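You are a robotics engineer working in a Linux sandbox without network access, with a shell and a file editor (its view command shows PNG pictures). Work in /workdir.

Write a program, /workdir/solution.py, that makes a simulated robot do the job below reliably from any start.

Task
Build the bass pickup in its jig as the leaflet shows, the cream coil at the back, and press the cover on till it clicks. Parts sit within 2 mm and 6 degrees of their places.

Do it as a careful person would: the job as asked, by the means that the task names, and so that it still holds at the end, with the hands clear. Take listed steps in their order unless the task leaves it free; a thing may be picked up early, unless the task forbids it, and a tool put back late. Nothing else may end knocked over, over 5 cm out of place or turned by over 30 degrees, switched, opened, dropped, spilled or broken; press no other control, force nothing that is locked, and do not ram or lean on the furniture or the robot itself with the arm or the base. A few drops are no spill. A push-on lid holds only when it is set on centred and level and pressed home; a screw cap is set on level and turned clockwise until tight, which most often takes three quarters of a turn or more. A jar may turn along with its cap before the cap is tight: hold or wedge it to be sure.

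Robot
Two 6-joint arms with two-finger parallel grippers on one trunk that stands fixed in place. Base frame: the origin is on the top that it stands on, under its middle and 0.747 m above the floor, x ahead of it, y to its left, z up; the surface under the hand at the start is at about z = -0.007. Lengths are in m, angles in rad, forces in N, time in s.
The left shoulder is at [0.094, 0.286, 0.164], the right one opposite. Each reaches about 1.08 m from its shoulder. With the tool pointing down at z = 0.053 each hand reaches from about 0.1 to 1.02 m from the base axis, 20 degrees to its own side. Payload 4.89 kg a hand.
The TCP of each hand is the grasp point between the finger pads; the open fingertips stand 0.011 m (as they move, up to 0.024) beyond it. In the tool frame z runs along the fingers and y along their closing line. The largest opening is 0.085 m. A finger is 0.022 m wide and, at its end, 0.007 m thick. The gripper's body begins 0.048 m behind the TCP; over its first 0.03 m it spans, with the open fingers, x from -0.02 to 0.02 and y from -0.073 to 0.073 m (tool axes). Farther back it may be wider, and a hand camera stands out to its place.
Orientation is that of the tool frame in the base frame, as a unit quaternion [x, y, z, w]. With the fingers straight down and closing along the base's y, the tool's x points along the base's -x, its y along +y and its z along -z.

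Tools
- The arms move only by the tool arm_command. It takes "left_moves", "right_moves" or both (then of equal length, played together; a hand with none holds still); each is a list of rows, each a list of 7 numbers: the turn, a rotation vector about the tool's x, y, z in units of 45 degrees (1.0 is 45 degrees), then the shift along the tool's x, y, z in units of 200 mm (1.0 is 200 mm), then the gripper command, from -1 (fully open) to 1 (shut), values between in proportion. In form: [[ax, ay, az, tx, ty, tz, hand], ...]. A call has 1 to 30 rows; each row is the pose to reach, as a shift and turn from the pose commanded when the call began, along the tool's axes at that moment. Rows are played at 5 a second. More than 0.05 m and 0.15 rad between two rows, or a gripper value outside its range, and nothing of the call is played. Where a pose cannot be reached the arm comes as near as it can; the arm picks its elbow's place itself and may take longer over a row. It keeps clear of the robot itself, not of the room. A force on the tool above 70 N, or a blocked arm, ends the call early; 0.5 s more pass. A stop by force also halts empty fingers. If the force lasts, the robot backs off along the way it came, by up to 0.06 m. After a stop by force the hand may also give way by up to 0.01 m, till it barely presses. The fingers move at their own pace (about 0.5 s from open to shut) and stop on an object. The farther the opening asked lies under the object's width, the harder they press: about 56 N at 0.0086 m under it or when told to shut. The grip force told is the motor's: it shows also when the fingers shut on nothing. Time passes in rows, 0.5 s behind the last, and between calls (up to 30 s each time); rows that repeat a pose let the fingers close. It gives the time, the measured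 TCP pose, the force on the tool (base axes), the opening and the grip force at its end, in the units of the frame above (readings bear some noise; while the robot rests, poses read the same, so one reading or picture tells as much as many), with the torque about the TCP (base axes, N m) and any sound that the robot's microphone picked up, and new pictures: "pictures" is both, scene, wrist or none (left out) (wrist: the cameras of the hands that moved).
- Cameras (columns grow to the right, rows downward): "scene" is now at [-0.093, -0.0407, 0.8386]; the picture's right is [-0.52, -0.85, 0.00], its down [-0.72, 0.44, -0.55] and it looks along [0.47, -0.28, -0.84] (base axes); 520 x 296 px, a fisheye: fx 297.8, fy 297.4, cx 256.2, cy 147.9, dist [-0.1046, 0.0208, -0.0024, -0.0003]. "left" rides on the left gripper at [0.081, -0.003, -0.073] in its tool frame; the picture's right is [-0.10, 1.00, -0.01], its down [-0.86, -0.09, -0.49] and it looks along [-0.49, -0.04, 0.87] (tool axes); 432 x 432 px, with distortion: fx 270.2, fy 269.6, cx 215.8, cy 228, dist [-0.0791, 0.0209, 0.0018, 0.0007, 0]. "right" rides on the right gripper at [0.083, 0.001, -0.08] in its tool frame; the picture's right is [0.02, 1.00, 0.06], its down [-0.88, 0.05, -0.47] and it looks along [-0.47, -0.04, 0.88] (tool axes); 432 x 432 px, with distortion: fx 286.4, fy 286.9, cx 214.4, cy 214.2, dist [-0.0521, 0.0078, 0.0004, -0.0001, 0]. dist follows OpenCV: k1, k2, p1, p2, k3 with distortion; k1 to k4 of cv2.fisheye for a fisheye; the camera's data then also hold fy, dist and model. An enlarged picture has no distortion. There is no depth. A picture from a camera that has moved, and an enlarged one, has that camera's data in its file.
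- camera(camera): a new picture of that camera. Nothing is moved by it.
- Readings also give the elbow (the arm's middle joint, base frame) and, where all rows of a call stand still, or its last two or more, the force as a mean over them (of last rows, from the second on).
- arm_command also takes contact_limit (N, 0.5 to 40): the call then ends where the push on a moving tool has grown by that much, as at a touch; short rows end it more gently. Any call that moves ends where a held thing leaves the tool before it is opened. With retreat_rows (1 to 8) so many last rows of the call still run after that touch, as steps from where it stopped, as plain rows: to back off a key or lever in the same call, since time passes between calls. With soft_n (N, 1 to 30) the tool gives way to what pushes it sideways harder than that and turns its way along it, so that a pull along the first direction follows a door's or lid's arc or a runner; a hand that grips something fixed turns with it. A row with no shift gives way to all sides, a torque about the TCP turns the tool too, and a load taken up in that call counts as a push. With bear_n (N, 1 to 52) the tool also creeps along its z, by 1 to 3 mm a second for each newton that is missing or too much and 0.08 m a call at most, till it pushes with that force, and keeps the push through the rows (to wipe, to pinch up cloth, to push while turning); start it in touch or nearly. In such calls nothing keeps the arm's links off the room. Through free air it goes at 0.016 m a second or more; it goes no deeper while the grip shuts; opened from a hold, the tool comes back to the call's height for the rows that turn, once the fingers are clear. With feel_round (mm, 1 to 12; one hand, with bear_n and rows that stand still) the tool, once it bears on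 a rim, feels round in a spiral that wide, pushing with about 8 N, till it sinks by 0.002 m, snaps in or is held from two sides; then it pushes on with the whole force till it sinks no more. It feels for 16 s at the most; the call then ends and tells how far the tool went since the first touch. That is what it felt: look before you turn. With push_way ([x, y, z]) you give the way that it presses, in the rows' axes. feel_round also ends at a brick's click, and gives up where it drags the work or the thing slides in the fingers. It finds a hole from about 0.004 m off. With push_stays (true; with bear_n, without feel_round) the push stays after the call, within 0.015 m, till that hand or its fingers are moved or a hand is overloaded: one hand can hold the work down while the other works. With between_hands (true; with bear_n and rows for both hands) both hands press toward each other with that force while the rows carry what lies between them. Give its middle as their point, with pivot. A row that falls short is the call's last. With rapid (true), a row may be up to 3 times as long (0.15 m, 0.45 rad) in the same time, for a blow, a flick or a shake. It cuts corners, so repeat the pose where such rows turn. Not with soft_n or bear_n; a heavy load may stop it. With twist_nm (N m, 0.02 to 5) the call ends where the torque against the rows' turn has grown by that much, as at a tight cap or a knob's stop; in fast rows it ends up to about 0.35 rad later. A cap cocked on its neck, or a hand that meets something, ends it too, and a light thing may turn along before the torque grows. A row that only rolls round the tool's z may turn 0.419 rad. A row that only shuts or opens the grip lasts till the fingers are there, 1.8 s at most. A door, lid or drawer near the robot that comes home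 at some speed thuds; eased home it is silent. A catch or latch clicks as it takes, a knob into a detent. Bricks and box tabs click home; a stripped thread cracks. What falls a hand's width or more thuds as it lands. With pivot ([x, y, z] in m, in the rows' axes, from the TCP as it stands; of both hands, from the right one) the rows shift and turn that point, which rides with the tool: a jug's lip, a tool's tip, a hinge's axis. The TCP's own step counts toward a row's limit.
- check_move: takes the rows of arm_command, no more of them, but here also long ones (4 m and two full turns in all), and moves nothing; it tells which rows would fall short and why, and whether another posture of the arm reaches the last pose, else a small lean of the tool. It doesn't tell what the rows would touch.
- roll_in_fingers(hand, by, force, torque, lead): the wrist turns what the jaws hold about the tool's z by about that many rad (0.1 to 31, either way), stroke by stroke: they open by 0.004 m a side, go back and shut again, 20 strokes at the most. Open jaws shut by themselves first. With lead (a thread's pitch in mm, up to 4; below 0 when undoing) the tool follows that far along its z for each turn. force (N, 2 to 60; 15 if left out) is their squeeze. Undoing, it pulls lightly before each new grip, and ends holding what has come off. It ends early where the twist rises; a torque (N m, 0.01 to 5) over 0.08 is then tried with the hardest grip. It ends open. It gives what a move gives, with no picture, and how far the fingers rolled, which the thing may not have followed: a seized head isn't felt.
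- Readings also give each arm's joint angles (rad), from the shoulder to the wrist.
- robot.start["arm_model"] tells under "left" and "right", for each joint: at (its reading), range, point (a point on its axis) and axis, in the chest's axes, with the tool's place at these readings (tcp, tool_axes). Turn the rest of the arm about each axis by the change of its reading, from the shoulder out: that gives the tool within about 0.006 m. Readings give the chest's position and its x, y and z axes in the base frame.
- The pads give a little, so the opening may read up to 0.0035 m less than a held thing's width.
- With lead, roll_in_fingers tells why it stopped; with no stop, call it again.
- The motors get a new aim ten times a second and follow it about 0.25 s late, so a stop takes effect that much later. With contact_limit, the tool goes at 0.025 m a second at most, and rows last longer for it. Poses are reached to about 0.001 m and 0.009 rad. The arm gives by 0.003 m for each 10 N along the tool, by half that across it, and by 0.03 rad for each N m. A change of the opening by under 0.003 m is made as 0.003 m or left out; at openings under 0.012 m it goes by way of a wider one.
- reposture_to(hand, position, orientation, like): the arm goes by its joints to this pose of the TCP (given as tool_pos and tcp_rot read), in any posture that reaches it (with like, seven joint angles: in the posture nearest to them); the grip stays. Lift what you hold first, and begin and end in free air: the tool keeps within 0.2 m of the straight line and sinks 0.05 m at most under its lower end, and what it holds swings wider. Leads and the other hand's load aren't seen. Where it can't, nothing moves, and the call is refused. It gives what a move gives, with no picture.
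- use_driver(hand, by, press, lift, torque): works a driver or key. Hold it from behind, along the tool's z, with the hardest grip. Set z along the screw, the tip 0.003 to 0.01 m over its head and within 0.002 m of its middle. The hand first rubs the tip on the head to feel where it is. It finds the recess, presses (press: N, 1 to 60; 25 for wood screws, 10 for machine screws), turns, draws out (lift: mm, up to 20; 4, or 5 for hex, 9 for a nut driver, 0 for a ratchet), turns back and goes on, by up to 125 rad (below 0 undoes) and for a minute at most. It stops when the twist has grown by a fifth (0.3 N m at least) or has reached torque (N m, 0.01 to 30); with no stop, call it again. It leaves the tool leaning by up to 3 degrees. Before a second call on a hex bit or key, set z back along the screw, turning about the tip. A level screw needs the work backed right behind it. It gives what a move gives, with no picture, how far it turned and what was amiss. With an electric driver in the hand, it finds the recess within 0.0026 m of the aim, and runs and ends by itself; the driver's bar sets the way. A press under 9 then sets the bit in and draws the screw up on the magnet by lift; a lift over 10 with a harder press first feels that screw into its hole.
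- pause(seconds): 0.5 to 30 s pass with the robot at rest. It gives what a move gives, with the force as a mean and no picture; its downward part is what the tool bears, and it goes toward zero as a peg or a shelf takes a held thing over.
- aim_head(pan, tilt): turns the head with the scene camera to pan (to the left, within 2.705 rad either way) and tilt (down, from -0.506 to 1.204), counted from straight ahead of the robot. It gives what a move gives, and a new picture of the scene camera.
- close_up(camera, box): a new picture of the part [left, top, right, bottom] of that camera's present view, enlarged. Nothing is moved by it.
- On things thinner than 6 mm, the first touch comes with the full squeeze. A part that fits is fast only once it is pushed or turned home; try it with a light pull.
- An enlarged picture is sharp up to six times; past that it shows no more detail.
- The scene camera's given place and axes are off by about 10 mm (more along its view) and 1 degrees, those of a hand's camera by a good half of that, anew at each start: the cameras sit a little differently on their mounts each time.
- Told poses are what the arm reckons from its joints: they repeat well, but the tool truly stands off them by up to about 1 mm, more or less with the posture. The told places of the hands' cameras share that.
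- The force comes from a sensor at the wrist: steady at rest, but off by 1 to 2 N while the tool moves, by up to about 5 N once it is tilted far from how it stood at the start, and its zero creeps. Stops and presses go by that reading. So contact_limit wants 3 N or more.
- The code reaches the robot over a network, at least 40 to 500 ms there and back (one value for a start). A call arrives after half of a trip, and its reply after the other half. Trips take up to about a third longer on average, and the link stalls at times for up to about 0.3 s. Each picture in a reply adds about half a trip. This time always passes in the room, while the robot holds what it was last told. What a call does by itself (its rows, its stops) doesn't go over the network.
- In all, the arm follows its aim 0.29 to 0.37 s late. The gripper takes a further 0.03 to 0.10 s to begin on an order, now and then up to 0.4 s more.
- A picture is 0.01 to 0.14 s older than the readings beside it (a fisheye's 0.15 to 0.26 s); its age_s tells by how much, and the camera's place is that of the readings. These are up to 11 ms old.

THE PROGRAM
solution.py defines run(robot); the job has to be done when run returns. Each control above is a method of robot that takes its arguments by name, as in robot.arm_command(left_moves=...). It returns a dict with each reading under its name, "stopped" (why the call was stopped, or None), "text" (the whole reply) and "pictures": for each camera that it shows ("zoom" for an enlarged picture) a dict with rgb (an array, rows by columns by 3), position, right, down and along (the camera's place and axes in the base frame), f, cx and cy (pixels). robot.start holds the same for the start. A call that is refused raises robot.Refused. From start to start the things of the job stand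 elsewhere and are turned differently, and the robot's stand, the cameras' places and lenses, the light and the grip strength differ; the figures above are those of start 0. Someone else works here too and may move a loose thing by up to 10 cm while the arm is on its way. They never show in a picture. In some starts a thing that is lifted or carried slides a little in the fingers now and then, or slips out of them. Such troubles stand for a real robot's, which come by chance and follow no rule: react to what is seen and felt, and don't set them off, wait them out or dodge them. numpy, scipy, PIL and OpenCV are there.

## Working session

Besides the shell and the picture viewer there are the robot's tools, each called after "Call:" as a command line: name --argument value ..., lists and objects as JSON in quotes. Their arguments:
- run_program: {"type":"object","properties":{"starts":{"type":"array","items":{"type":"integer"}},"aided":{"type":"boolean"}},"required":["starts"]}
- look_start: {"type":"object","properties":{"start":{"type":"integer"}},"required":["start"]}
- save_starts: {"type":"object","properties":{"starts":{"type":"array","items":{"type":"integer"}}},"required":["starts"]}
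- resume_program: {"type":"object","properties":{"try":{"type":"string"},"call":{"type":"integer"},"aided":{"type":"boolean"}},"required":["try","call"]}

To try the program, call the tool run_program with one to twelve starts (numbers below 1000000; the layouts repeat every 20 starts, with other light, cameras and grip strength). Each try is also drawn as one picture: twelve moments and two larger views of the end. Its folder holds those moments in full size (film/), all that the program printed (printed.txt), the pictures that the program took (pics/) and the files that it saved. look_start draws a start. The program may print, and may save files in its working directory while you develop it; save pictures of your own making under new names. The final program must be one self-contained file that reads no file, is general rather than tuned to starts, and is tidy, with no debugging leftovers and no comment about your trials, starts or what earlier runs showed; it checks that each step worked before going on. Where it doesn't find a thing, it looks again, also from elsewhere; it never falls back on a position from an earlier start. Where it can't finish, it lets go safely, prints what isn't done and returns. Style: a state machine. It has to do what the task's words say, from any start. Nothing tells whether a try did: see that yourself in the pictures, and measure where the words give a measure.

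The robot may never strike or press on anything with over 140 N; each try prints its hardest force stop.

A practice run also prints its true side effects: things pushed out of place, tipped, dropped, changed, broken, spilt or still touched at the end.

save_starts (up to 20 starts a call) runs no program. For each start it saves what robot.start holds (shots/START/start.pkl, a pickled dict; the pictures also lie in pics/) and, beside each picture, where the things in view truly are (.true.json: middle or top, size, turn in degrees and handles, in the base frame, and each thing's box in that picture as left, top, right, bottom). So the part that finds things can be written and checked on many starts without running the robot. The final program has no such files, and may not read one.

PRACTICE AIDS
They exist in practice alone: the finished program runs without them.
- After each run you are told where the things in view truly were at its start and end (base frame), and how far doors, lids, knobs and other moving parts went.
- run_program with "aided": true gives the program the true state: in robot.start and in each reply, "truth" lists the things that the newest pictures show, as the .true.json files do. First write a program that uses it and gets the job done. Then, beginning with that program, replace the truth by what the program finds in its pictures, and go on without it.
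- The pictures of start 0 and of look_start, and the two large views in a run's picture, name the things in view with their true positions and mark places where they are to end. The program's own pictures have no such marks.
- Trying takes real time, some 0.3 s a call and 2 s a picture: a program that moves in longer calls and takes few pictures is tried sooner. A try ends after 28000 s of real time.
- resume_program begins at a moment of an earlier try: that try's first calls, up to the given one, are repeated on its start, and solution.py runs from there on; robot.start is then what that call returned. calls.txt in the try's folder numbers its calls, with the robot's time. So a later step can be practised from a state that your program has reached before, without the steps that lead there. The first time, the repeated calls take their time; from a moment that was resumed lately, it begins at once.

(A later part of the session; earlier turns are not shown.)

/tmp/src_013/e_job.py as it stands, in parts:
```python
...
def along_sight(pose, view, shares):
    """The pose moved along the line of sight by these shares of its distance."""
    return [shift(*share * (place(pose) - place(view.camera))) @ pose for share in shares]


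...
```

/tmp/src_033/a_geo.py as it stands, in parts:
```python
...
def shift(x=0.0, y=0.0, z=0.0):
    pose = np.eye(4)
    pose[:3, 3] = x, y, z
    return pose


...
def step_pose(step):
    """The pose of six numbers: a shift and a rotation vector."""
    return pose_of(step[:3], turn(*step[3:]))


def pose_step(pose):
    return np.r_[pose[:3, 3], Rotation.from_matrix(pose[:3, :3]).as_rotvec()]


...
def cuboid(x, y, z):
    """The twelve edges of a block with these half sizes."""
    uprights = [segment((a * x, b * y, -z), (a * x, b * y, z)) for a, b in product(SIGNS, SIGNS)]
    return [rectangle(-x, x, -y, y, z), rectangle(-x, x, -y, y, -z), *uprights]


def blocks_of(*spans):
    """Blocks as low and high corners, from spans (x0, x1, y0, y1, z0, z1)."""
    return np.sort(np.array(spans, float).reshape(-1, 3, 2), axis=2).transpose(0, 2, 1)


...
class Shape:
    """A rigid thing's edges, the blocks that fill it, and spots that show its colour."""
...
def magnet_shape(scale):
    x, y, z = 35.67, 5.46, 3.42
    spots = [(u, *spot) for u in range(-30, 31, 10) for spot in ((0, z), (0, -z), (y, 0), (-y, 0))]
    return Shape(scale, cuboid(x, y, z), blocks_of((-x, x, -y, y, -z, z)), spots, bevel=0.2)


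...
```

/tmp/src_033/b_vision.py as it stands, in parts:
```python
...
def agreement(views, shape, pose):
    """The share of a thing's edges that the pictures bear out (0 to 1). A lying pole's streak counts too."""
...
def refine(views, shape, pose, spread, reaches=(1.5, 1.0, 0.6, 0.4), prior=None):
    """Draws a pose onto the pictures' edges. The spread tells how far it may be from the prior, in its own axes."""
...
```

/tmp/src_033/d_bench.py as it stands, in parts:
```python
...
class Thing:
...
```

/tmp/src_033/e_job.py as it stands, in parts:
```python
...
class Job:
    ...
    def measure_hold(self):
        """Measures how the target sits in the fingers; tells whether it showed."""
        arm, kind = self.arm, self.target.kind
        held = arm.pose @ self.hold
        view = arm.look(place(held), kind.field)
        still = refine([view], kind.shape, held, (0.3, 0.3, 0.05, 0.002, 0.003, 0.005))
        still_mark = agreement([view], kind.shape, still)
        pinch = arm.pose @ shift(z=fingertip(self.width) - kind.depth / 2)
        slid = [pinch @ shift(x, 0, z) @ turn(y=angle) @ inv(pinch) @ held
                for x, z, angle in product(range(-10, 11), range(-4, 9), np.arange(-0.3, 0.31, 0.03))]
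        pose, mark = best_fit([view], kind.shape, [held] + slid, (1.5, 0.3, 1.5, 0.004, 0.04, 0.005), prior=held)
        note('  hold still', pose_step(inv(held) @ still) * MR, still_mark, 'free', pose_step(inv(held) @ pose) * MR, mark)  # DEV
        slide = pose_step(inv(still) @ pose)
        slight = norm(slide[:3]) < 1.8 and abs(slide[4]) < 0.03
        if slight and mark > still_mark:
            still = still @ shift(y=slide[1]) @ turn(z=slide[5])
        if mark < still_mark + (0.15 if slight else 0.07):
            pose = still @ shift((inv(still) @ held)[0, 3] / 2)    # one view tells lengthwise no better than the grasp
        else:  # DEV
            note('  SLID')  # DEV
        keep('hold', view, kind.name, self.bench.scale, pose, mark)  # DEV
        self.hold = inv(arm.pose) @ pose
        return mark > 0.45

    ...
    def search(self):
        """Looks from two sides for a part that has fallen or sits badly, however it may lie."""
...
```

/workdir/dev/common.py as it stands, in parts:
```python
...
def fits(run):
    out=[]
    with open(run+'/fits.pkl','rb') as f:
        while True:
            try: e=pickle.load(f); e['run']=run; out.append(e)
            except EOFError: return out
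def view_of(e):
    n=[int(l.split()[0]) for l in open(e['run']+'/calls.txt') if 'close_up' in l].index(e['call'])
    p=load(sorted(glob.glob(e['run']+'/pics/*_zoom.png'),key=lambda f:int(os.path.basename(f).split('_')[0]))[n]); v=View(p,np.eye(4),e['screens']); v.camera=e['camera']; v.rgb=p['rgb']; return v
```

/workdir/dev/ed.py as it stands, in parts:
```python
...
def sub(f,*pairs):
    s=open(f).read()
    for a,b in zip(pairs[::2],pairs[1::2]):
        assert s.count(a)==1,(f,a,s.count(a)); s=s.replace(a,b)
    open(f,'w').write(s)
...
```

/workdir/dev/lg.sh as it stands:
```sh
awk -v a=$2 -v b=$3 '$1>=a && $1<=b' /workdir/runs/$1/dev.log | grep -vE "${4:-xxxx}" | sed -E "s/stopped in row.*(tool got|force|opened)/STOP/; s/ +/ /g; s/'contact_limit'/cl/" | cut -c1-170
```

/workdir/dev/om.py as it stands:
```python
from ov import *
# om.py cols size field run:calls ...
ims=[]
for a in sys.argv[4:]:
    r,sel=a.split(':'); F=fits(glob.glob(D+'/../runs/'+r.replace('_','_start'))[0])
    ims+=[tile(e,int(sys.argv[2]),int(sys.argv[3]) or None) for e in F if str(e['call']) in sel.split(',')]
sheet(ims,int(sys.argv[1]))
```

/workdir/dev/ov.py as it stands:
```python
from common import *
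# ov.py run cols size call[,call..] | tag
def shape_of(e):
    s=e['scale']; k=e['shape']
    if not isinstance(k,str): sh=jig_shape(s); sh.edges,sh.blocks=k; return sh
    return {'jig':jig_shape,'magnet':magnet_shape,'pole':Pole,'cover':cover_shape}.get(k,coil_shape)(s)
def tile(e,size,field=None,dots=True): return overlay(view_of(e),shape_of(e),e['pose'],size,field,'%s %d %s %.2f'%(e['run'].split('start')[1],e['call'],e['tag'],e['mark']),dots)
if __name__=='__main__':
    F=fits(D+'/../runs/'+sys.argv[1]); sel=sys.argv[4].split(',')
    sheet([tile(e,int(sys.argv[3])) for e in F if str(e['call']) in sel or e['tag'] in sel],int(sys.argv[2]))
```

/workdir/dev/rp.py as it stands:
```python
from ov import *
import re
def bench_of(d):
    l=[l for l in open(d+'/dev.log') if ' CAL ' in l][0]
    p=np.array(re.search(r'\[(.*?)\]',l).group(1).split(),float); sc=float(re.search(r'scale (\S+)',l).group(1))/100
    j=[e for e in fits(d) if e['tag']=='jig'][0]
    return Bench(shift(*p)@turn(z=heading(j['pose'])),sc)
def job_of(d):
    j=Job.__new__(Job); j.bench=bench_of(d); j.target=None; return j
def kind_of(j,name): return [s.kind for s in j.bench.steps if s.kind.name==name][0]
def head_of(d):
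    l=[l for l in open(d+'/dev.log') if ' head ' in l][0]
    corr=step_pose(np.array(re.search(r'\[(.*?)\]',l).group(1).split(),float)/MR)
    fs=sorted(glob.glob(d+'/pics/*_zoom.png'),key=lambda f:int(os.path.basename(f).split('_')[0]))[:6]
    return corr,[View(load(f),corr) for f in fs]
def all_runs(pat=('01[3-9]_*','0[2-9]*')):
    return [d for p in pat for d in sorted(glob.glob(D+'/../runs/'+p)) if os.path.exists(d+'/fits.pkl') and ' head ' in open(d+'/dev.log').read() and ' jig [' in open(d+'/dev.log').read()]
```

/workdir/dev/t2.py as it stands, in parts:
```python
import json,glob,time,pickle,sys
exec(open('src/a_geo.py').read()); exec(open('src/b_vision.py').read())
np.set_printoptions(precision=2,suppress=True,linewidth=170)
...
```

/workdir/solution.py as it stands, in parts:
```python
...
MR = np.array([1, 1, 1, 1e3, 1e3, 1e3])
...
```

```bash
cd /workdir/dev; cat > w17.py <<'EOF'
from rp import *
def mshape(s,dx,dy,dz):
    x,y,z=35.67+dx,5.46+dy,3.42+dz
    return Shape(s,cuboid(x,y,z),blocks_of((-x,x,-y,y,-z,z)),[(0,0,z)],bevel=0.2)
def holds_of(d,name=None):
    F={e['call']:e for e in fits(d) if e['tag']=='hold'}; L=open(d+'/dev.log').readlines(); fresh=False
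    for i,l in enumerate(L):
        if 'STATE' in l:
            w=l.split()
            if w[2]=='grasp': fresh=True
            elif w[2]!='carry': fresh=False
        m=re.search(r'hold still \[(.*?)\] (\S+) free \[(.*?)\] (\S+)',l)
        if m:
            e=F[int(l.split()[0])]; st,fr=(step_pose(np.array(m.group(k).split(),float)/MR) for k in (1,3))
            e['slid']='SLID' in L[i+1]; e['fresh']=fresh; fresh=False
            e['held']=e['pose']@inv(fr) if e['slid'] else e['pose']@shift(st[0,3]/2)@inv(st)
            e['next']=next((x for x in L[i:] if 'inserted' in x),'')
            if name in (None,e['shape']): yield e
if __name__=='__main__':
  E=[]
  for d in all_runs(('02[2-4]_*','02[79]_*','03[0-9]_*')):
    E+=[e for e in holds_of(d,'magnet') if e['fresh']][:1]
  G=[(0,dy,0) for dy in (0,.03,.06,.09,.12)]+[(0,.05,dz) for dz in (-.1,0,.05,.1,.2)]+[(dx,.05,.05) for dx in (-.2,-.1,.05,.1,.2,.3)]
  R=[]
  for e in E:
    v=view_of(e); r=[]
    for g in G:
        sh=mshape(e['scale'],*g); st=refine([v],sh,e['held'],(0.3,0.3,0.05,0.002,0.003,0.005)); fr=refine([v],sh,st,(1.5,0.3,1.5,0.004,0.04,0.005),prior=e['held'])
        s=pose_step(inv(e['held'])@fr); r.append((agreement([v],sh,st),agreement([v],sh,fr),s[2],s[4]*1e3))
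    R.append(r)
  R=np.array(R); print(len(R))
  for g,a in zip(G,R.transpose(1,0,2)): print(g,a[:,:2].mean(0)*100,'dz',np.percentile(a[:,2],[5,50,95]),'tilt',np.percentile(a[:,3],[5,50,95]))
EOF
python w17.py
```

```text
67
(0, 0, 0) [71.9  77.73] dz [-0.16  0.77  1.83] tilt [-2.69  7.23 20.72]
(0, 0.03, 0) [73.59 78.58] dz [-0.36  0.61  1.58] tilt [-4.5   4.29 18.08]
(0, 0.06, 0) [75.76 79.76] dz [-0.56  0.4   1.33] tilt [-6.58  2.2  14.31]
(0, 0.09, 0) [77.06 80.41] dz [-0.71  0.21  1.06] tilt [-8.95 -0.11 11.25]
(0, 0.12, 0) [77.39 80.69] dz [-0.92  0.01  0.8 ] tilt [-11.63  -3.6    8.96]
(0, 0.05, -0.1) [74.07 79.18] dz [-0.34  0.6   1.41] tilt [-5.85  2.37 16.08]
(0, 0.05, 0) [75.2  79.44] dz [-0.49  0.48  1.41] tilt [-5.75  3.02 15.65]
(0, 0.05, 0.05) [75.43 79.39] dz [-0.53  0.42  1.41] tilt [-5.49  3.58 16.62]
(0, 0.05, 0.1) [75.49 79.08] dz [-0.59  0.35  1.35] tilt [-5.25  3.88 16.88]
(0, 0.05, 0.2) [74.83 78.39] dz [-0.61  0.27  1.21] tilt [-2.79  5.64 16.79]
(-0.2, 0.05, 0.05) [73.25 79.28] dz [-0.4   0.56  1.49] tilt [-10.82  -0.92  12.05]
(-0.1, 0.05, 0.05) [74.77 79.38] dz [-0.48  0.5   1.42] tilt [-8.19  1.47 14.19]
(0.05, 0.05, 0.05) [75.44 79.37] dz [-0.58  0.38  1.38] tilt [-4.23  5.3  18.04]
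(0.1, 0.05, 0.05) [75.25 79.3 ] dz [-0.61  0.34  1.34] tilt [-2.77  6.21 19.24]
(0.2, 0.05, 0.05) [74.1  79.17] dz [-0.66  0.27  1.3 ] tilt [-0.35  8.82 21.73]
(0.3, 0.05, 0.05) [72.32 79.  ] dz [-0.73  0.21  1.24] tilt [ 2.71 11.18 24.12]
```

```bash
cd /workdir/dev; cat > /tmp/e.py <<'EOF'
from ed import *
sub('a_geo.py','x, y, z = 35.67, 5.46, 3.42','x, y, z = 35.69, 5.56, 3.47','spots, bevel=0.2)','spots, bevel=0.15)')
sub('e_job.py','''        still = refine([view], kind.shape, held, (0.3, 0.3, 0.05, 0.002, 0.003, 0.005))
        still_mark = agreement([view], kind.shape, still)
''','''        shares = (0, -0.01, -0.02)    # nothing slides up: what seems a little nearer only looks larger than it is
        stills = [refine([view], kind.shape, guess, (0.3, 0.3, 0.05, 0.002, 0.003, 0.005))
                  for guess in along_sight(held, view, shares)]
        still_mark, share, still = max((agreement([view], kind.shape, fit), share, fit)
                                       for share, fit in zip(shares, stills))
''','''            pose = still @ shift((inv(still) @ held)[0, 3] / 2)''','''            still = along_sight(still, view, [-share])[0]
            pose = still @ shift((inv(still) @ held)[0, 3] / 2)''')
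EOF
PYTHONPATH=. python /tmp/e.py
cat > w18.py <<'EOF'
from w17 import *
import common,types
common.note=lambda *a:None
out={}
for d in all_runs(('02[2-4]_*','02[79]_*','03[0-3]_*'))[int(sys.argv[1])::2]:
    j=job_of(d)
    for e in holds_of(d):
        if not(e['fresh'] or e['shape']=='magnet'): continue
        v=view_of(e); tool=e['screens'][0][0]
        j.arm=types.SimpleNamespace(pose=tool,look=lambda *a:v); j.target=Thing(kind_of(j,e['shape']),None,1); j.hold=inv(tool)@e['held']
        j.measure_hold(); new=tool@j.hold
        a,b=(pose_step(inv(e['held'])@p)*MR for p in (e['pose'],new))
        if norm((a-b)[:3])>0.6 or (e['slid'] and e['fresh']): print(d.split('/')[-1],e['call'],e['shape'],e['fresh'],'old',a[[0,1,2,4]],'new',b[[0,1,2,4]],' '.join(e['next'].split()[2:]))
        elif e['fresh']: out.setdefault(e['shape'],[]).append(np.r_[a[:2],b[:2]])
for k,a in out.items(): a=np.array(a); print(k,len(a),a.mean(0),a.std(0),np.abs(a[:,:2]-a[:,2:]).max(0))
EOF
(python w18.py 0 >/tmp/o0 & python w18.py 1 >/tmp/o1; wait); cat /tmp/o0 /tmp/o1 | sed -E 's/ +/ /g'
```

```text
022_start41 234 pole True old [-0.21 1.01 0.03 -1.81] new [-0.22 0.2 0.03 -2.04] [-0.28 0.8 5.68]
022_start41 282 pole True old [-0.06 0.24 0.01 -2.24] new [-0.05 0.85 0.01 -2.06] [-0.13 0.22 4.85]
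022_start41 333 pole True old [-0.06 -0.25 0. -1.05] new [-0.06 0.67 -0. -0.59] [-0.38 0.29 20.95] REFUSED
022_start44 330 pole True old [-0.1 -0.67 0.02 -3.06] new [-0.11 -0.04 0.02 -2.81] [-0.34 -0.28 4.92]
022_start63 215 pole True old [-0.11 0.69 -0.01 -2.41] new [ -0.09 0.27 -0.62 -12.42] [-0.13 0.11 4.88]
023_start49 441 pole True old [-0.35 0.06 0.38 41.64] new [ 0.06 0.16 0.03 -0.33] [-0.04 -0.03 5.72]
023_start64 445 pole True old [-1.34 -0.1 1.76 -5.3 ] new [-0.01 -0.17 0.01 0.39] [-0.17 -0.03 6.73]
023_start64 469 pole True old [-1.17 0.14 2.17 -7.11] new [ 0.22 -0.11 0.02 0.58] [-0.05 0.36 6.54]
023_start67 403 cover True old [-0.81 -0.26 1.07 2.41] new [ 0.02 -0.2 0.04 0.41] [-0. -0.03 19.26] REFUSED
024_start103 234 pole True old [ 0.02 -0.11 0.97 33.05] new [ 0.06 0.02 0.8 31.27] [-0.29 0.22 5.95]
024_start84 365 pole True old [ 0.16 -0.15 0.01 2.27] new [ 0.11 -0.75 0.01 1.69] [-0.03 -0.34 5.15]
030_start145 75 magnet True old [-1.49 -0.08 1.39 26.72] new [-0.25 -0.01 -0.01 0.89] [0.26 0.27 7.8 ] REFUSED
030_start145 88 magnet False old [-1.35 -0.37 2.27 -2.06] new [ 0.11 -0.16 0.05 -0.87] [-7.14 1.89 9.77] REFUSED
030_start145 97 magnet False old [-1.69 -0.18 1.96 -0.03] new [-0.11 -0.06 0.03 0.37] [-0.1 0.03 8.08] REFUSED
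030_start145 119 magnet False old [-1.4 0.04 2.22 1.03] new [ 0.09 0.3 0.04 -0.39] [-0.05 -0.36 9.56] REFUSED
030_start145 127 magnet False old [-1.84 -0.06 1.93 0.46] new [-0.18 0.16 0.03 0.42] [0.68 0.03 1.91]
032_start37 57 magnet True old [-0.71 -0.37 1.97 17.56] new [ 0.32 -0.42 0.02 1.68] [-0.47 0.41 9.22] REFUSED
033_start39 314 pole True old [ 0.72 0.13 -1.74 10.27] new [ 0.72 0.13 -1.74 10.19] [0.21 0.62 4.25]
033_start55 159 pole True old [ 0.07 -0.07 -1.62 0.08] new [ 0.08 -0.07 -1.63 0.43] [-0.05 -0.16 5.2 ]
magnet 33 [-0.05 0.04 -0.03 0.05] [0.14 0.19 0.14 0.19] [0.18 0.15]
cream coil 34 [-0. 0. 0. -0.] [0.14 0.24 0.14 0.25] [0.07 0.12]
black coil 34 [ 0.02 -0.01 0.04 -0.01] [0.17 0.26 0.18 0.26] [0.09 0.09]
pole 260 [0.02 0.09 0.01 0.08] [0.17 0.33 0.17 0.32] [0.13 0.53]
cover 33 [-0. -0.02 0. -0.01] [0.15 0.21 0.16 0.21] [0.22 0.08]
022_start40 258 pole True old [-0.03 0.51 -0.02 -1.42] new [-0.02 -0.1 -0.02 -1.42] [-0.18 -0.25 5.13]
022_start40 357 pole True old [ 0.11 0.5 -0.02 0.65] new [ 0.11 -0.13 -0.02 0.23] [ 0.04 0.01 19.7 ] REFUSED
022_start42 247 pole True old [ 0.36 -0.09 0.32 -32.2 ] new [ 0.36 -0.08 0.34 -32.42] [0.15 0.68 5.65]
022_start45 351 pole True old [-0.22 0. -0. 3.69] new [-0.16 -0.7 0.01 2.71] [ 0.41 0.15 18.83] REFUSED
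022_start45 400 pole True old [0.1 0.35 0. 2.7 ] new [ 0.13 -0.67 0. 2.6 ] [-0.25 0.21 19.2 ] REFUSED
022_start45 431 pole True old [ 0.25 0.08 0.43 -33.53] new [ 0.21 0.03 0.44 -31.55] [ 0.08 0.82 20.14] REFUSED
022_start45 484 pole True old [ -0.07 0.09 0.91 -36.18] new [-0.3 -0.76 0.02 1.71] [-0.25 -0.27 19.22] REFUSED
022_start48 258 pole True old [-0.18 -0.38 -0.01 -2.7 ] new [-0.09 0.63 -0. -4.17] [0.12 0.12 5.55]
023_start60 295 pole True old [0. 0.02 0. 1.22] new [-0.01 -0.84 0. 0.7 ] [0.21 0.18 5.26]
023_start62 354 pole True old [-0.04 0.02 0.01 -0.84] new [-0.03 -0.59 -0. -0.89] [0.33 0.16 5.67]
023_start65 340 pole True old [ 0.12 -0.86 0.02 1.32] new [ 0.12 -0.08 0.02 1.47] [-0.08 0.06 5.14]
023_start68 190 pole True old [ 0.09 -0.17 -0.17 20.96] new [ 0.02 0.67 -0.01 6.43] [-0.3 -0.06 5.4 ]
023_start68 238 pole True old [-0.16 -0.05 0.28 31.72] new [-0.13 0.05 0.18 30.48] [-0.14 0.07 5.05]
024_start82 155 pole True old [-0.01 -0.28 -0.01 1.7 ] new [-0. 0.73 -0. 1.18] [-0.25 -0.24 5.13]
024_start82 261 pole True old [ 0.16 0.53 -0.02 4.21] new [ 0.26 -0.06 -0.8 20.48] [-0.14 0.02 4.93]
024_start82 289 pole True old [-0.21 -0.33 -0.07 36.32] new [-0.21 -0.37 -0.09 37.18] [-0.13 0.21 4.58]
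024_start82 400 cover True old [-0.36 0.12 -0.83 -0.15] new [-0.37 0.1 -0.82 2.09] [0.11 0.32 0.32]
024_start85 92 magnet True old [-0.48 -0.23 -0.01 -0.83] new [-0.85 -0.18 -0.82 6.29] [ 0.04 -0.03 0.96]
024_start88 183 magnet False old [-0.46 -0.01 0.55 8.72] new [-0.04 0.01 -0. 0.79] [-0.32 -0.24 8.47] REFUSED
024_start88 364 pole True old [-0.04 -0.06 0.01 1.87] new [-0.05 0.61 -0. 1.77] [-0.52 0.14 5.1 ]
024_start88 412 pole True old [0.01 0.07 0.01 2.29] new [-0.02 0.68 0. 2.02] [-0.03 -0.28 5.16]
027_start127 266 pole True old [-0.42 -0.54 1.22 -2.77] new [ 0.21 -0.72 0.05 -0.07] [0.19 0.15 5.95]
032_start16 329 cover True old [ 0.26 -0.02 -2.8 -0.08] new [ 0.26 -0.02 -2.81 -0.07] [-0.32 0.15 1.47]
032_start31 56 magnet True old [-1.08 0.22 1.59 18.7 ] new [-0.03 0.2 0. -0.19] [-0.53 0.31 8.72] REFUSED
033_start52 57 magnet True old [-1.14 0.07 1.54 22.75] new [-0.01 0.13 -0. 1.83] [-0.86 -0.23 8.64] REFUSED
033_start52 73 magnet False old [ -1.81 0.44 3.68 -56.6 ] new [ -1.17 0.47 2.87 -65.62] [-0.6 0.53 11.55] REFUSED
033_start52 81 magnet False old [-2.7 -0.34 1.67 39.1 ] new [-2.35 -0.33 1.15 34.54] [-0.68 0.09 8.33] REFUSED
033_start52 89 magnet False old [-2.13 -0.03 1.74 11.3 ] new [-0.29 0.09 -0. 0.71] [0.03 0.38 8.88] REFUSED
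033_start52 111 magnet False old [-1.2 -0.12 1.79 -2.96] new [ 0.21 0.06 0.04 -0.07] [-0.33 0.06 8.35] REFUSED
033_start52 127 magnet False old [-1.74 -0.12 1.48 3.02] new [-0.2 -0. 0. -0.67] [-1.04 0.62 8.1 ] REFUSED
033_start52 138 magnet False old [ -1.56 0.1 3.67 -68.58] new [ -0.96 0.17 2.89 -77.97] [-0.28 0.45 12.62] REFUSED
033_start52 145 magnet False old [-3.46 -0.24 2.38 63.58] new [-2.94 -0.2 1.62 56.21] [-0.12 -1.07 8.42] REFUSED
033_start52 161 magnet False old [ -1.59 -0.05 4.17 -64.89] new [0.15 0.26 0.04 0.55] [-0.32 0.29 5.25] REFUSED
033_start52 212 magnet True old [-1.65 0.46 1.62 24.92] new [-0.23 0.53 -0.01 1.13] [-0.17 0.59 10.33] REFUSED
033_start52 220 magnet False old [ -1.48 -0.79 3.43 -67.63] new [ -0.81 -0.74 2.6 -77.27] [-0.6 0.14 11.98] REFUSED
033_start57 57 magnet True old [-1.16 -0.15 1.97 16.62] new [ 0.18 -0.08 0.01 1.58] [0.17 0.52 8.82] REFUSED
033_start57 65 magnet False old [-1.35 -0.04 1.54 -2.07] new [-0.03 0.01 0.02 -2.16] [-0.22 -0.1 9.11] REFUSED
033_start57 73 magnet False old [-1.39 0.11 1.22 2.62] new [-0.14 0.15 0. 0.14] [-0.59 -0.01 8.65] REFUSED
033_start57 81 magnet False old [-1.04 -0.47 1.3 -0.33] new [ 0.04 -0.46 0.01 -1.62] [-1.31 0.1 8.74] REFUSED
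033_start57 89 magnet False old [-1.18 0.26 1.16 -4.29] new [-0.08 0.3 0.01 -2.38] [-0.8 0.16 8.51] REFUSED
magnet 32 [0. 0.07 0.03 0.07] [0.13 0.2 0.13 0.2 ] [0.18 0.46]
cream coil 33 [-0.04 -0. -0.04 -0. ] [0.23 0.19 0.23 0.19] [0.08 0.07]
black coil 33 [0. 0.05 0.02 0.05] [0.15 0.21 0.16 0.21] [0.08 0.06]
pole 243 [0.04 0.08 0.03 0.08] [0.17 0.28 0.16 0.28] [0.13 0.6 ]
cover 30 [0.02 0.07 0.04 0.09] [0.16 0.19 0.18 0.19] [0.2 0.09]
```

```bash
cd /workdir/dev; python build.py final; python lint.py; python build.py; cp -r src /tmp/src_034
```

```text
1775 lines
undefined set()
1832 lines
```

Call:
run_program --starts '[52,57,56,59,70,72,75,77,78,79]'

```text
start 52: the program ran to its end; ended at 820 s after 469 calls; force stops 0; side effects: none; picture: runs/034_start52/film.png
truly, at the start (base frame, m): bar magnet middle [0.244, 0.113, 0.019], turned -83.0 degrees; cream coil middle [0.307, 0.12, 0.016], turned -83.0 degrees; black coil middle [0.317, 0.055, 0.016], turned -170.0 degrees; pole piece middle [0.487, -0.199, 0.021], turned 7.0 degrees; pole piece middle [0.438, -0.123, 0.021], turned 148.0 degrees; pole piece middle [0.295, -0.315, 0.021], turned -148.0 degrees; pickup cover middle [0.414, -0.055, 0.021], turned 107.0 degrees; pickup leaflet middle [0.656, 0.001, 0.13], turned -85.0 degrees; pickup base plate middle [0.333, -0.061, 0.028], turned -83.0 degrees; pickup kit board middle [0.376, -0.055, 0.011], turned -83.0 degrees
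truly, at the end (base frame, m): cream coil middle [0.345, -0.059, 0.037], turned -83.0 degrees; black coil middle [0.322, -0.062, 0.037], turned -83.0 degrees; pole piece middle [0.346, -0.068, 0.035], turned 129.0 degrees; pole piece middle [0.319, -0.035, 0.035], turned -28.0 degrees; pole piece middle [0.321, -0.053, 0.035], turned 109.0 degrees; pole piece middle [0.342, -0.032, 0.035], turned -141.0 degrees; pole piece middle [0.323, -0.071, 0.035], turned 39.0 degrees; pole piece middle [0.349, -0.086, 0.035], turned -73.0 degrees; pole piece middle [0.344, -0.05, 0.035], turned -169.0 degrees; pole piece middle [0.325, -0.09, 0.035], turned -73.0 degrees; pickup cover middle [0.334, -0.061, 0.035], turned 97.0 degrees; pickup base plate middle [0.334, -0.061, 0.028], turned -83.0 degrees; pickup kit board middle [0.376, -0.056, 0.011], turned -83.0 degrees; pickup leaflet middle [0.656, 0.001, 0.13], turned -85.0 degrees
The pickup is built and its cover has clicked home.

start 57: the program ran to its end; ended at 537 s after 455 calls; force stops 0; side effects: none; picture: runs/034_start57/film.png
truly, at the start (base frame, m): bar magnet middle [0.164, 0.178, 0.019], turned 89.0 degrees; cream coil middle [0.118, 0.179, 0.015], turned 81.0 degrees; black coil middle [0.277, 0.169, 0.015], turned -97.0 degrees; pickup cover middle [0.357, -0.001, 0.021], turned 122.0 degrees; pickup leaflet middle [0.534, -0.003, 0.13], turned -99.0 degrees; blue band t-shirt middle [0.673, 0.331, 0.039], its own corners (two of the hem, then the upper outer ends) [[0.677, 0.444, -0.001], [0.694, 0.312, -0.002], [0.561, 0.438, -0.002], [0.744, 0.396, -0.002]], the middle of its top edge [0.628, 0.21, 0.0], 13% lying open
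truly, at the end (base frame, m): cream coil middle [0.211, -0.009, 0.037], turned 84.0 degrees; black coil middle [0.188, -0.006, 0.037], turned -96.0 degrees; pole piece middle [0.21, -0.018, 0.035], turned -99.0 degrees; pole piece middle [0.208, -0.036, 0.035], turned -88.0 degrees; pole piece middle [0.189, 0.003, 0.035], turned -116.0 degrees; pole piece middle [0.185, -0.034, 0.035], turned -133.0 degrees; pole piece middle [0.191, 0.021, 0.035], turned -43.0 degrees; pole piece middle [0.186, -0.015, 0.035], turned 139.0 degrees; pole piece middle [0.214, 0.019, 0.035], turned -39.0 degrees; pole piece middle [0.212, 0.0, 0.035], turned -110.0 degrees; pickup cover middle [0.199, -0.007, 0.035], turned 84.0 degrees; pickup base plate middle [0.199, -0.007, 0.028], turned -97.0 degrees; pickup kit board middle [0.242, -0.012, 0.01], turned -97.0 degrees; pickup leaflet middle [0.534, -0.003, 0.13], turned -99.0 degrees
The pickup is built and its cover has clicked home.

start 56: the program ran to its end; ended at 476 s after 355 calls; force stops 0; side effects: none; picture: runs/034_start56/film.png
truly, at the start (base frame, m): bar magnet middle [0.227, 0.262, 0.013], turned -86.0 degrees; cream coil middle [0.251, 0.178, 0.009], turned 179.0 degrees; black coil middle [0.354, 0.27, 0.009], turned -86.0 degrees; pole piece middle [0.352, 0.21, 0.015], turned 177.0 degrees; pole piece middle [0.39, -0.078, 0.015], turned 163.0 degrees; pole piece middle [0.448, -0.003, 0.015], turned -103.0 degrees; pole piece middle [0.399, -0.04, 0.015], turned 36.0 degrees; pickup cover middle [0.476, 0.053, 0.015], turned -69.0 degrees; pickup leaflet middle [0.628, 0.102, 0.123], turned -86.0 degrees; blue band t-shirt middle [0.715, 0.499, 0.032], its own corners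 (two of the hem, then the upper outer ends) [[0.698, 0.61, -0.008], [0.738, 0.484, -0.008], [0.585, 0.584, -0.008], [0.772, 0.575, -0.008]], the middle of its top edge [0.692, 0.371, -0.006], 13% lying open; pickup kit board middle [0.351, 0.084, 0.004], turned -86.0 degrees; pickup base plate middle [0.307, 0.081, 0.022], turned -86.0 degrees
truly, at the end (base frame, m): cream coil middle [0.32, 0.082, 0.031], turned -86.0 degrees; black coil middle [0.296, 0.081, 0.031], turned -86.0 degrees; pole piece middle [0.318, 0.11, 0.029], turned -146.0 degrees; pole piece middle [0.296, 0.09, 0.029], turned -31.0 degrees; pole piece middle [0.319, 0.092, 0.029], turned -136.0 degrees; pole piece middle [0.297, 0.072, 0.029], turned -38.0 degrees; pole piece middle [0.298, 0.053, 0.029], turned 168.0 degrees; pole piece middle [0.32, 0.073, 0.029], turned 46.0 degrees; pole piece middle [0.322, 0.054, 0.029], turned 128.0 degrees; pole piece middle [0.294, 0.109, 0.029], turned 105.0 degrees; pickup cover middle [0.308, 0.082, 0.029], turned -86.0 degrees; pickup base plate middle [0.308, 0.082, 0.022], turned -86.0 degrees; pickup kit board middle [0.351, 0.084, 0.004], turned -86.0 degrees; pickup leaflet middle [0.628, 0.102, 0.123], turned -86.0 degrees
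The pickup is built and its cover has clicked home.

start 59: the program ran to its end; ended at 631 s after 416 calls; force stops 0; side effects: none; picture: runs/034_start59/film.png
truly, at the start (base frame, m): bar magnet middle [0.179, 0.25, 0.022], turned 90.0 degrees; cream coil middle [0.141, 0.214, 0.018], turned 91.0 degrees; black coil middle [0.234, 0.178, 0.018], turned -123.0 degrees; pole piece middle [0.448, -0.048, 0.024], turned -58.0 degrees; pickup cover middle [0.362, 0.116, 0.024], turned -174.0 degrees; pickup leaflet middle [0.583, 0.105, 0.132], turned -91.0 degrees; pickup kit board middle [0.298, 0.063, 0.013], turned -88.0 degrees; pickup base plate middle [0.254, 0.061, 0.031], turned -88.0 degrees; blue band t-shirt middle [0.674, 0.466, 0.041], its own corners (two of the hem, then the upper outer ends) [[0.661, 0.578, 0.001], [0.697, 0.45, 0.001], [0.547, 0.555, 0.001], [0.734, 0.54, 0.001]], the middle of its top edge [0.647, 0.34, 0.003], 13% lying open
truly, at the end (base frame, m): cream coil middle [0.267, 0.061, 0.04], turned 92.0 degrees; black coil middle [0.244, 0.06, 0.04], turned -88.0 degrees; pole piece middle [0.244, 0.051, 0.038], turned -52.0 degrees; pole piece middle [0.267, 0.052, 0.038], turned 149.0 degrees; pole piece middle [0.243, 0.088, 0.038], turned -9.0 degrees; pole piece middle [0.243, 0.069, 0.038], turned -43.0 degrees; pole piece middle [0.267, 0.071, 0.038], turned -113.0 degrees; pole piece middle [0.268, 0.033, 0.038], turned 13.0 degrees; pole piece middle [0.266, 0.089, 0.038], turned 41.0 degrees; pole piece middle [0.245, 0.032, 0.038], turned -100.0 degrees; pickup cover middle [0.255, 0.061, 0.038], turned 92.0 degrees; pickup base plate middle [0.255, 0.061, 0.031], turned -88.0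 degrees; pickup kit board middle [0.298, 0.063, 0.013], turned -88.0 degrees; pickup leaflet middle [0.583, 0.105, 0.132], turned -91.0 degrees
The pickup is built and its cover has clicked home.

start 70: the program ran to its end; ended at 621 s after 414 calls; force stops 0; side effects: none; picture: runs/034_start70/film.png
truly, at the start (base frame, m): bar magnet middle [0.167, 0.235, 0.014], turned -96.0 degrees; cream coil middle [0.152, 0.17, 0.011], turned -11.0 degrees; black coil middle [0.302, 0.167, 0.011], turned 170.0 degrees; pole piece middle [0.27, -0.094, 0.016], turned -8.0 degrees; pole piece middle [0.3, -0.081, 0.016], turned 120.0 degrees; pickup cover middle [0.364, 0.001, 0.016], turned -135.0 degrees; pickup leaflet middle [0.534, 0.012, 0.125], turned -96.0 degrees; pickup kit board middle [0.258, 0.041, 0.006], turned -96.0 degrees; pickup base plate middle [0.215, 0.046, 0.023], turned -96.0 degrees
truly, at the end (base frame, m): cream coil middle [0.226, 0.044, 0.032], turned 84.0 degrees; black coil middle [0.204, 0.047, 0.032], turned -96.0 degrees; pole piece middle [0.205, 0.056, 0.03], turned 29.0 degrees; pole piece middle [0.225, 0.035, 0.03], turned -83.0 degrees; pole piece middle [0.223, 0.017, 0.03], turned 149.0 degrees; pole piece middle [0.206, 0.074, 0.03], turned 54.0 degrees; pole piece middle [0.203, 0.038, 0.03], turned -87.0 degrees; pole piece middle [0.201, 0.02, 0.03], turned 71.0 degrees; pole piece middle [0.229, 0.071, 0.03], turned -17.0 degrees; pole piece middle [0.227, 0.054, 0.03], turned 96.0 degrees; pickup cover middle [0.215, 0.045, 0.03], turned 84.0 degrees; pickup base plate middle [0.215, 0.045, 0.023], turned -96.0 degrees; pickup kit board middle [0.258, 0.041, 0.006], turned -96.0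 degrees; pickup leaflet middle [0.534, 0.012, 0.125], turned -96.0 degrees
The pickup is built and its cover has clicked home.

start 72: the program ran to its end; ended at 646 s after 434 calls; force stops 0; side effects: none; picture: runs/034_start72/film.png
truly, at the start (base frame, m): bar magnet middle [0.244, 0.113, 0.019], turned -83.0 degrees; cream coil middle [0.307, 0.12, 0.016], turned -83.0 degrees; black coil middle [0.317, 0.055, 0.016], turned -170.0 degrees; pole piece middle [0.487, -0.199, 0.021], turned 7.0 degrees; pole piece middle [0.438, -0.123, 0.021], turned 148.0 degrees; pole piece middle [0.27, -0.218, 0.021], turned 61.0 degrees; pickup cover middle [0.414, -0.055, 0.021], turned 107.0 degrees; pickup base plate middle [0.333, -0.061, 0.028], turned -83.0 degrees; pickup kit board middle [0.376, -0.055, 0.011], turned -83.0 degrees; pickup leaflet middle [0.656, 0.001, 0.13], turned -85.0 degrees
truly, at the end (base frame, m): bar magnet middle [0.334, -0.061, 0.026], turned -83.0 degrees; cream coil middle [0.345, -0.059, 0.037], turned -83.0 degrees; black coil middle [0.323, -0.063, 0.037], turned -83.0 degrees; pole piece middle [0.347, -0.069, 0.035], turned 128.0 degrees; pole piece middle [0.349, -0.087, 0.035], turned -29.0 degrees; pole piece middle [0.324, -0.072, 0.035], turned 109.0 degrees; pole piece middle [0.342, -0.033, 0.035], turned -140.0 degrees; pole piece middle [0.322, -0.054, 0.035], turned 39.0 degrees; pole piece middle [0.319, -0.035, 0.035], turned -73.0 degrees; pole piece middle [0.344, -0.05, 0.035], turned -167.0 degrees; pole piece middle [0.326, -0.09, 0.035], turned 153.0 degrees; pickup cover middle [0.334, -0.061, 0.035], turned 97.0 degrees; pickup base plate middle [0.334, -0.061, 0.028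], turned -83.0 degrees; pickup kit board middle [0.376, -0.056, 0.011], turned -83.0 degrees; pickup leaflet middle [0.656, 0.001, 0.13], turned -85.0 degrees
The pickup is built and its cover has clicked home.

start 75: the program ran to its end; ended at 734 s after 481 calls; force stops 0; side effects: none; picture: runs/034_start75/film.png
truly, at the start (base frame, m): bar magnet middle [0.203, 0.225, 0.018], turned -91.0 degrees; cream coil middle [0.268, 0.224, 0.014], turned -91.0 degrees; black coil middle [0.332, 0.223, 0.014], turned -91.0 degrees; pole piece middle [0.433, 0.15, 0.02], turned -106.0 degrees; pickup cover middle [0.419, 0.032, 0.02], turned -25.0 degrees; pickup leaflet middle [0.592, 0.029, 0.128], turned -91.0 degrees; blue band t-shirt middle [0.711, 0.417, 0.037], its own corners (two of the hem, then the upper outer ends) [[0.703, 0.53, -0.003], [0.733, 0.4, -0.004], [0.589, 0.512, -0.003], [0.774, 0.488, -0.004]], the middle of its top edge [0.677, 0.292, -0.002], 13% lying open; pickup kit board middle [0.314, 0.034, 0.009], turned -91.0 degrees; pickup base plate middle [0.269, 0.035, 0.027], turned -91.0 degrees
truly, at the end (base frame, m): cream coil middle [0.282, 0.034, 0.036], turned -91.0 degrees; black coil middle [0.258, 0.035, 0.036], turned -91.0 degrees; pole piece middle [0.282, 0.006, 0.034], turned 178.0 degrees; pole piece middle [0.259, 0.063, 0.034], turned -34.0 degrees; pole piece middle [0.282, 0.044, 0.034], turned -147.0 degrees; pole piece middle [0.283, 0.063, 0.034], turned -170.0 degrees; pole piece middle [0.258, 0.006, 0.034], turned -103.0 degrees; pole piece middle [0.282, 0.025, 0.034], turned -81.0 degrees; pole piece middle [0.258, 0.025, 0.034], turned 13.0 degrees; pole piece middle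 [0.258, 0.044, 0.034], turned -123.0 degrees; pickup cover middle [0.27, 0.034, 0.034], turned -91.0 degrees; pickup base plate middle [0.27, 0.034, 0.027], turned -91.0 degrees; pickup kit board middle [0.314, 0.034, 0.009], turned -91.0 degrees; pickup leaflet middle [0.592, 0.029, 0.128], turned -91.0 degrees
The pickup is built and its cover has clicked home.

start 77: the program ran to its end; ended at 731 s after 482 calls; force stops 0; side effects: none; picture: runs/034_start77/film.png
truly, at the start (base frame, m): bar magnet middle [0.164, 0.178, 0.019], turned 89.0 degrees; cream coil middle [0.118, 0.179, 0.015], turned 81.0 degrees; black coil middle [0.277, 0.169, 0.015], turned -97.0 degrees; pickup cover middle [0.357, -0.001, 0.021], turned 122.0 degrees; blue band t-shirt middle [0.673, 0.331, 0.039], its own corners (two of the hem, then the upper outer ends) [[0.677, 0.444, -0.001], [0.694, 0.312, -0.002], [0.561, 0.438, -0.002], [0.744, 0.396, -0.002]], the middle of its top edge [0.628, 0.21, 0.0], 13% lying open; pickup leaflet middle [0.534, -0.003, 0.13], turned -99.0 degrees; folded band t-shirt middle [0.953, 0.35, 0.026], turned 175.0 degrees; folded band t-shirt middle [0.945, 0.344, 0.006], turned 172.0 degrees
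truly, at the end (base frame, m): cream coil middle [0.21, -0.008, 0.037], turned 83.0 degrees; black coil middle [0.187, -0.006, 0.037], turned -97.0 degrees; pole piece middle [0.21, -0.017, 0.035], turned -102.0 degrees; pole piece middle [0.211, 0.001, 0.035], turned -86.0 degrees; pole piece middle [0.187, -0.015, 0.035], turned -176.0 degrees; pole piece middle [0.184, -0.033, 0.035], turned -129.0 degrees; pole piece middle [0.213, 0.019, 0.035], turned -40.0 degrees; pole piece middle [0.188, 0.004, 0.035], turned -112.0 degrees; pole piece middle [0.207, -0.035, 0.035], turned -40.0 degrees; pole piece middle [0.191, 0.022, 0.035], turned -108.0 degrees; pickup cover middle [0.199, -0.007, 0.035], turned 83.0 degrees; pickup base plate middle [0.199, -0.007, 0.028], turned -97.0 degrees; pickup kit board middle [0.242, -0.012, 0.01], turned -97.0 degrees; pickup leaflet middle [0.534, -0.003, 0.13], turned -99.0 degrees
The pickup is built and its cover has clicked home.

start 78: the program ran to its end; ended at 754 s after 468 calls; force stops 0; side effects: none; picture: runs/034_start78/film.png
truly, at the start (base frame, m): bar magnet middle [0.198, 0.121, 0.012], turned 91.0 degrees; cream coil middle [0.246, 0.06, 0.008], turned -74.0 degrees; black coil middle [0.319, 0.125, 0.008], turned -88.0 degrees; pole piece middle [0.442, -0.213, 0.014], turned 125.0 degrees; pole piece middle [0.454, -0.022, 0.014], turned -159.0 degrees; pickup cover middle [0.383, -0.091, 0.013], turned 159.0 degrees; blue band t-shirt middle [0.687, 0.352, 0.032], its own corners (two of the hem, then the upper outer ends) [[0.674, 0.464, -0.008], [0.71, 0.336, -0.008], [0.561, 0.44, -0.008], [0.747, 0.426, -0.008]], the middle of its top edge [0.661, 0.225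, -0.006], 13% lying open; pickup leaflet middle [0.586, -0.035, 0.123], turned -89.0 degrees; pickup kit board middle [0.311, -0.052, 0.004], turned -88.0 degrees
truly, at the end (base frame, m): cream coil middle [0.281, -0.053, 0.029], turned -88.0 degrees; black coil middle [0.259, -0.054, 0.029], turned -88.0 degrees; pole piece middle [0.28, -0.026, 0.027], turned -158.0 degrees; pole piece middle [0.258, -0.028, 0.027], turned 14.0 degrees; pole piece middle [0.282, -0.062, 0.027], turned 68.0 degrees; pole piece middle [0.281, -0.044, 0.027], turned -161.0 degrees; pole piece middle [0.282, -0.079, 0.027], turned 18.0 degrees; pole piece middle [0.26, -0.081, 0.027], turned -166.0 degrees; pole piece middle [0.259, -0.046, 0.027], turned 145.0 degrees; pole piece middle [0.26, -0.063, 0.027], turned -78.0 degrees; pickup cover middle [0.27, -0.054, 0.027], turned 92.0 degrees; pickup base plate middle [0.27, -0.054, 0.021], turned -88.0 degrees; pickup kit board middle [0.311, -0.052, 0.004], turned -88.0 degrees; pickup leaflet middle [0.586, -0.035, 0.123], turned -89.0 degrees
The pickup is built and its cover has clicked home.

start 79: the program ran to its end; ended at 544 s after 425 calls; force stops 0; side effects: none; picture: runs/034_start79/film.png
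truly, at the start (base frame, m): bar magnet middle [0.179, 0.25, 0.022], turned 90.0 degrees; cream coil middle [0.141, 0.214, 0.018], turned 91.0 degrees; black coil middle [0.234, 0.178, 0.018], turned -123.0 degrees; pole piece middle [0.448, -0.048, 0.024], turned -58.0 degrees; pickup cover middle [0.362, 0.116, 0.024], turned -174.0 degrees; pickup leaflet middle [0.583, 0.105, 0.132], turned -91.0 degrees; pickup kit board middle [0.298, 0.063, 0.013], turned -88.0 degrees; pickup base plate middle [0.254, 0.061, 0.031], turned -88.0 degrees; blue band t-shirt middle [0.674, 0.466, 0.041], its own corners (two of the hem, then the upper outer ends) [[0.661, 0.578, 0.001], [0.697, 0.45, 0.001], [0.547, 0.555, 0.001], [0.734, 0.54, 0.001]], the middle of its top edge [0.647, 0.34, 0.003], 13% lying open
truly, at the end (base frame, m): cream coil middle [0.266, 0.061, 0.04], turned 92.0 degrees; black coil middle [0.243, 0.06, 0.04], turned -88.0 degrees; pole piece middle [0.243, 0.069, 0.038], turned -78.0 degrees; pole piece middle [0.266, 0.07, 0.038], turned -149.0 degrees; pole piece middle [0.267, 0.033, 0.038], turned 101.0 degrees; pole piece middle [0.244, 0.032, 0.038], turned -44.0 degrees; pole piece middle [0.243, 0.088, 0.038], turned -100.0 degrees; pole piece middle [0.267, 0.051, 0.038], turned 128.0 degrees; pole piece middle [0.266, 0.089, 0.038], turned 40.0 degrees; pole piece middle [0.244, 0.05, 0.038], turned -101.0 degrees; pickup cover middle [0.255, 0.061, 0.038], turned 91.0 degrees; pickup base plate middle [0.255, 0.061, 0.031], turned -88.0 degrees; pickup kit board middle [0.298, 0.063, 0.013], turned -88.0 degrees; pickup leaflet middle [0.583, 0.105, 0.132], turned -91.0 degrees
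The pickup is built and its cover has clicked home.
```

```bash
cd /workdir/dev; python an.py 034
```

```text
52 [ma] 56:car>droppe 58:dro>search 64:sea>grasp 72:gra>set_do 77:set>releas 79:F5 80:rel>locate 99:ins>insert [po4c] 280:car>droppe 282:dro>search 288:sea>grasp [po4b] 391:gra>stand_ 405:sta>releas 408:rel>locate
56 [ma] 62:ins>insert 65:ins>insert
57 364:GRASP [po4b] 367:gra>locate 373:loc>pass_o 373:pas>choose 385:GRASP 388:gra>locate 394:loc>pass_o 394:pas>choose
59 245:F5 269:F6
70 [ma] 63:ins>insert
72 [po1b] 269:car>droppe 271:dro>search 277:sea>grasp [po4b] 356:gra>stand_ 370:sta>releas 373:rel>locate
75 [po1c] 173:car>droppe 175:dro>search 181:sea>grasp 188:gra>stand_ 203:sta>releas 206:rel>locate 224:F7 [po3c] 265:gra>droppe 267:dro>search 273:sea>grasp 280:gra>stand_ 294:sta>releas 297:rel>locate
77 164:F5 235:F6
78 [cr] 81:gra>pass_o 82:pas>survey 94:sur>choose 108:gra>set_do 113:set>releas 116:rel>locate [po2c] 213:ins>insert 216:F5
79 [ma] 63:ins>insert 66:ins>insert [po1c] 147:ins>insert
```

```bash
cd /workdir/dev; sh lg.sh 034_start57 44 44 | grep "seen pole"; sh lg.sh 034_start57 352 410 'check|STATE| cmd '; for a in 59:245 59:269 77:164 77:235 75:224; do sh lg.sh 034_start${a%:*} ${a#*:} ${a#*:} STATE; done; python om.py 4 380 0 034_57:358,361,379,382,357,360,378,381
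```

```text
352 VERIFY pole 3 of the black coil [ 0.02 -0.12 -0.38 1.19 0.61 -0. ] 0.82 True
353 plan left cost 2.0 gap 5 yaw -7.15 lean -0.0 refused 0
356 first [ 2.38 -5.62 6.23] True 0.29
358 first [-1.22 4.03 6.76] False 0.54
359 plan left cost 0.35 gap 5 yaw -6.52 lean 0.0 refused 0
361 tri 8.11 0.59 0.47
361 second [139.44 162.59 27.97] moved [-4.83 0.37 8.11] foot 14.87 uv [-157.26 -76.25] 0.59
364 GRASP FAILED
368 plan left cost 2.12 gap 5 yaw -6.25 lean -0.0 refused 0
371 first [-7.66 -8.48 -5. ] True 0.26
373 first [ 7.94 -0.69 -8.11] False 0.47
374 plan left cost 0.7 gap 5 yaw -6.99 lean -0.0 refused 0
377 first [ 0.97 -4.09 9.67] True 0.33
379 first [ 2.33 5.3 -0. ] False 0.65
380 plan left cost 0.45 gap 5 yaw -6.41 lean -0.0 refused 0
382 tri -3.32 0.42 0.4
382 second [143.45 162.64 19.86] moved [-2.53 0.49 0. ] foot 6.76 uv [-157.74 -72.36] 0.64
385 GRASP FAILED
389 plan left cost 2.56 gap 5 yaw -6.24 lean -0.0 refused 0
392 first [ 4.24 -10.06 -7.64] True 0.28
394 first [ 3.25 -0.42 -0. ] False 0.32
395 plan left cost 0.02 gap 5 yaw -75.0 lean -0.0 refused 0
398 first [ 0.13 0.83 -1.56] True 0.99
399 plan left cost 0.02 gap 5 yaw -75.0 lean 0.0 refused 0
401 tri -1.04 0.78 0.75
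401 second [ 201.22 -346.39 8.81] moved [-0.37 0.87 1.57] foot -11.98 uv [329.54 40.22] 0.99
407 hold still [ 0.27 0.33 0. -1.18 1.63 0. ] 0.62 free [ 0.61 0.32 -0.5 -4.31 10.9 0.01] 0.64
408 jig [-0.16 -0.11 -0.22 -0.07 0.02 3.12] 0.56
245 cmd l 3 [267.3 52.2 71.1] err [-0.24 -0.04 -0.22 2.26 2.09 2.76] F [0.3, 1.8, 4.7] open 16.8 0.9 t 382.6
269 cmd l 3 [267.5 33.1 71.6] err [-0.26 0.04 -0.96 1.39 -1.96 0.75] F [-0.3, 1.5, 5.3] open 16.0 0.2 t 416.2
164 cmd r 3 [211.9 1.5 67.6] err [-0.17 -0.64 -0.22 0.01 1.67 -4. ] F [-1.1, -0.6, 5.2] open 16.3 0.7 t 299.3
235 cmd r 9 [190.7 22.2 67.7] err [ 0.09 0. -0.43 0.13 -0.2 2.39] F [-1.3, -1.5, 5.4] open 9.1 86.2 {cl: 8} t 412.1
235 inserted [-0.11 0.05 5.13] 
224 cmd l 9 [281.9 63.2 67.6] err [-0.1 0.19 -0.51 -5.58 -2.3 -9.79] F [-1.8, 1.2, 7.1] open 9.2 73.8 {cl: 8} STOP t 374.9
224 inserted [0.16 0.35 5.21] 
```

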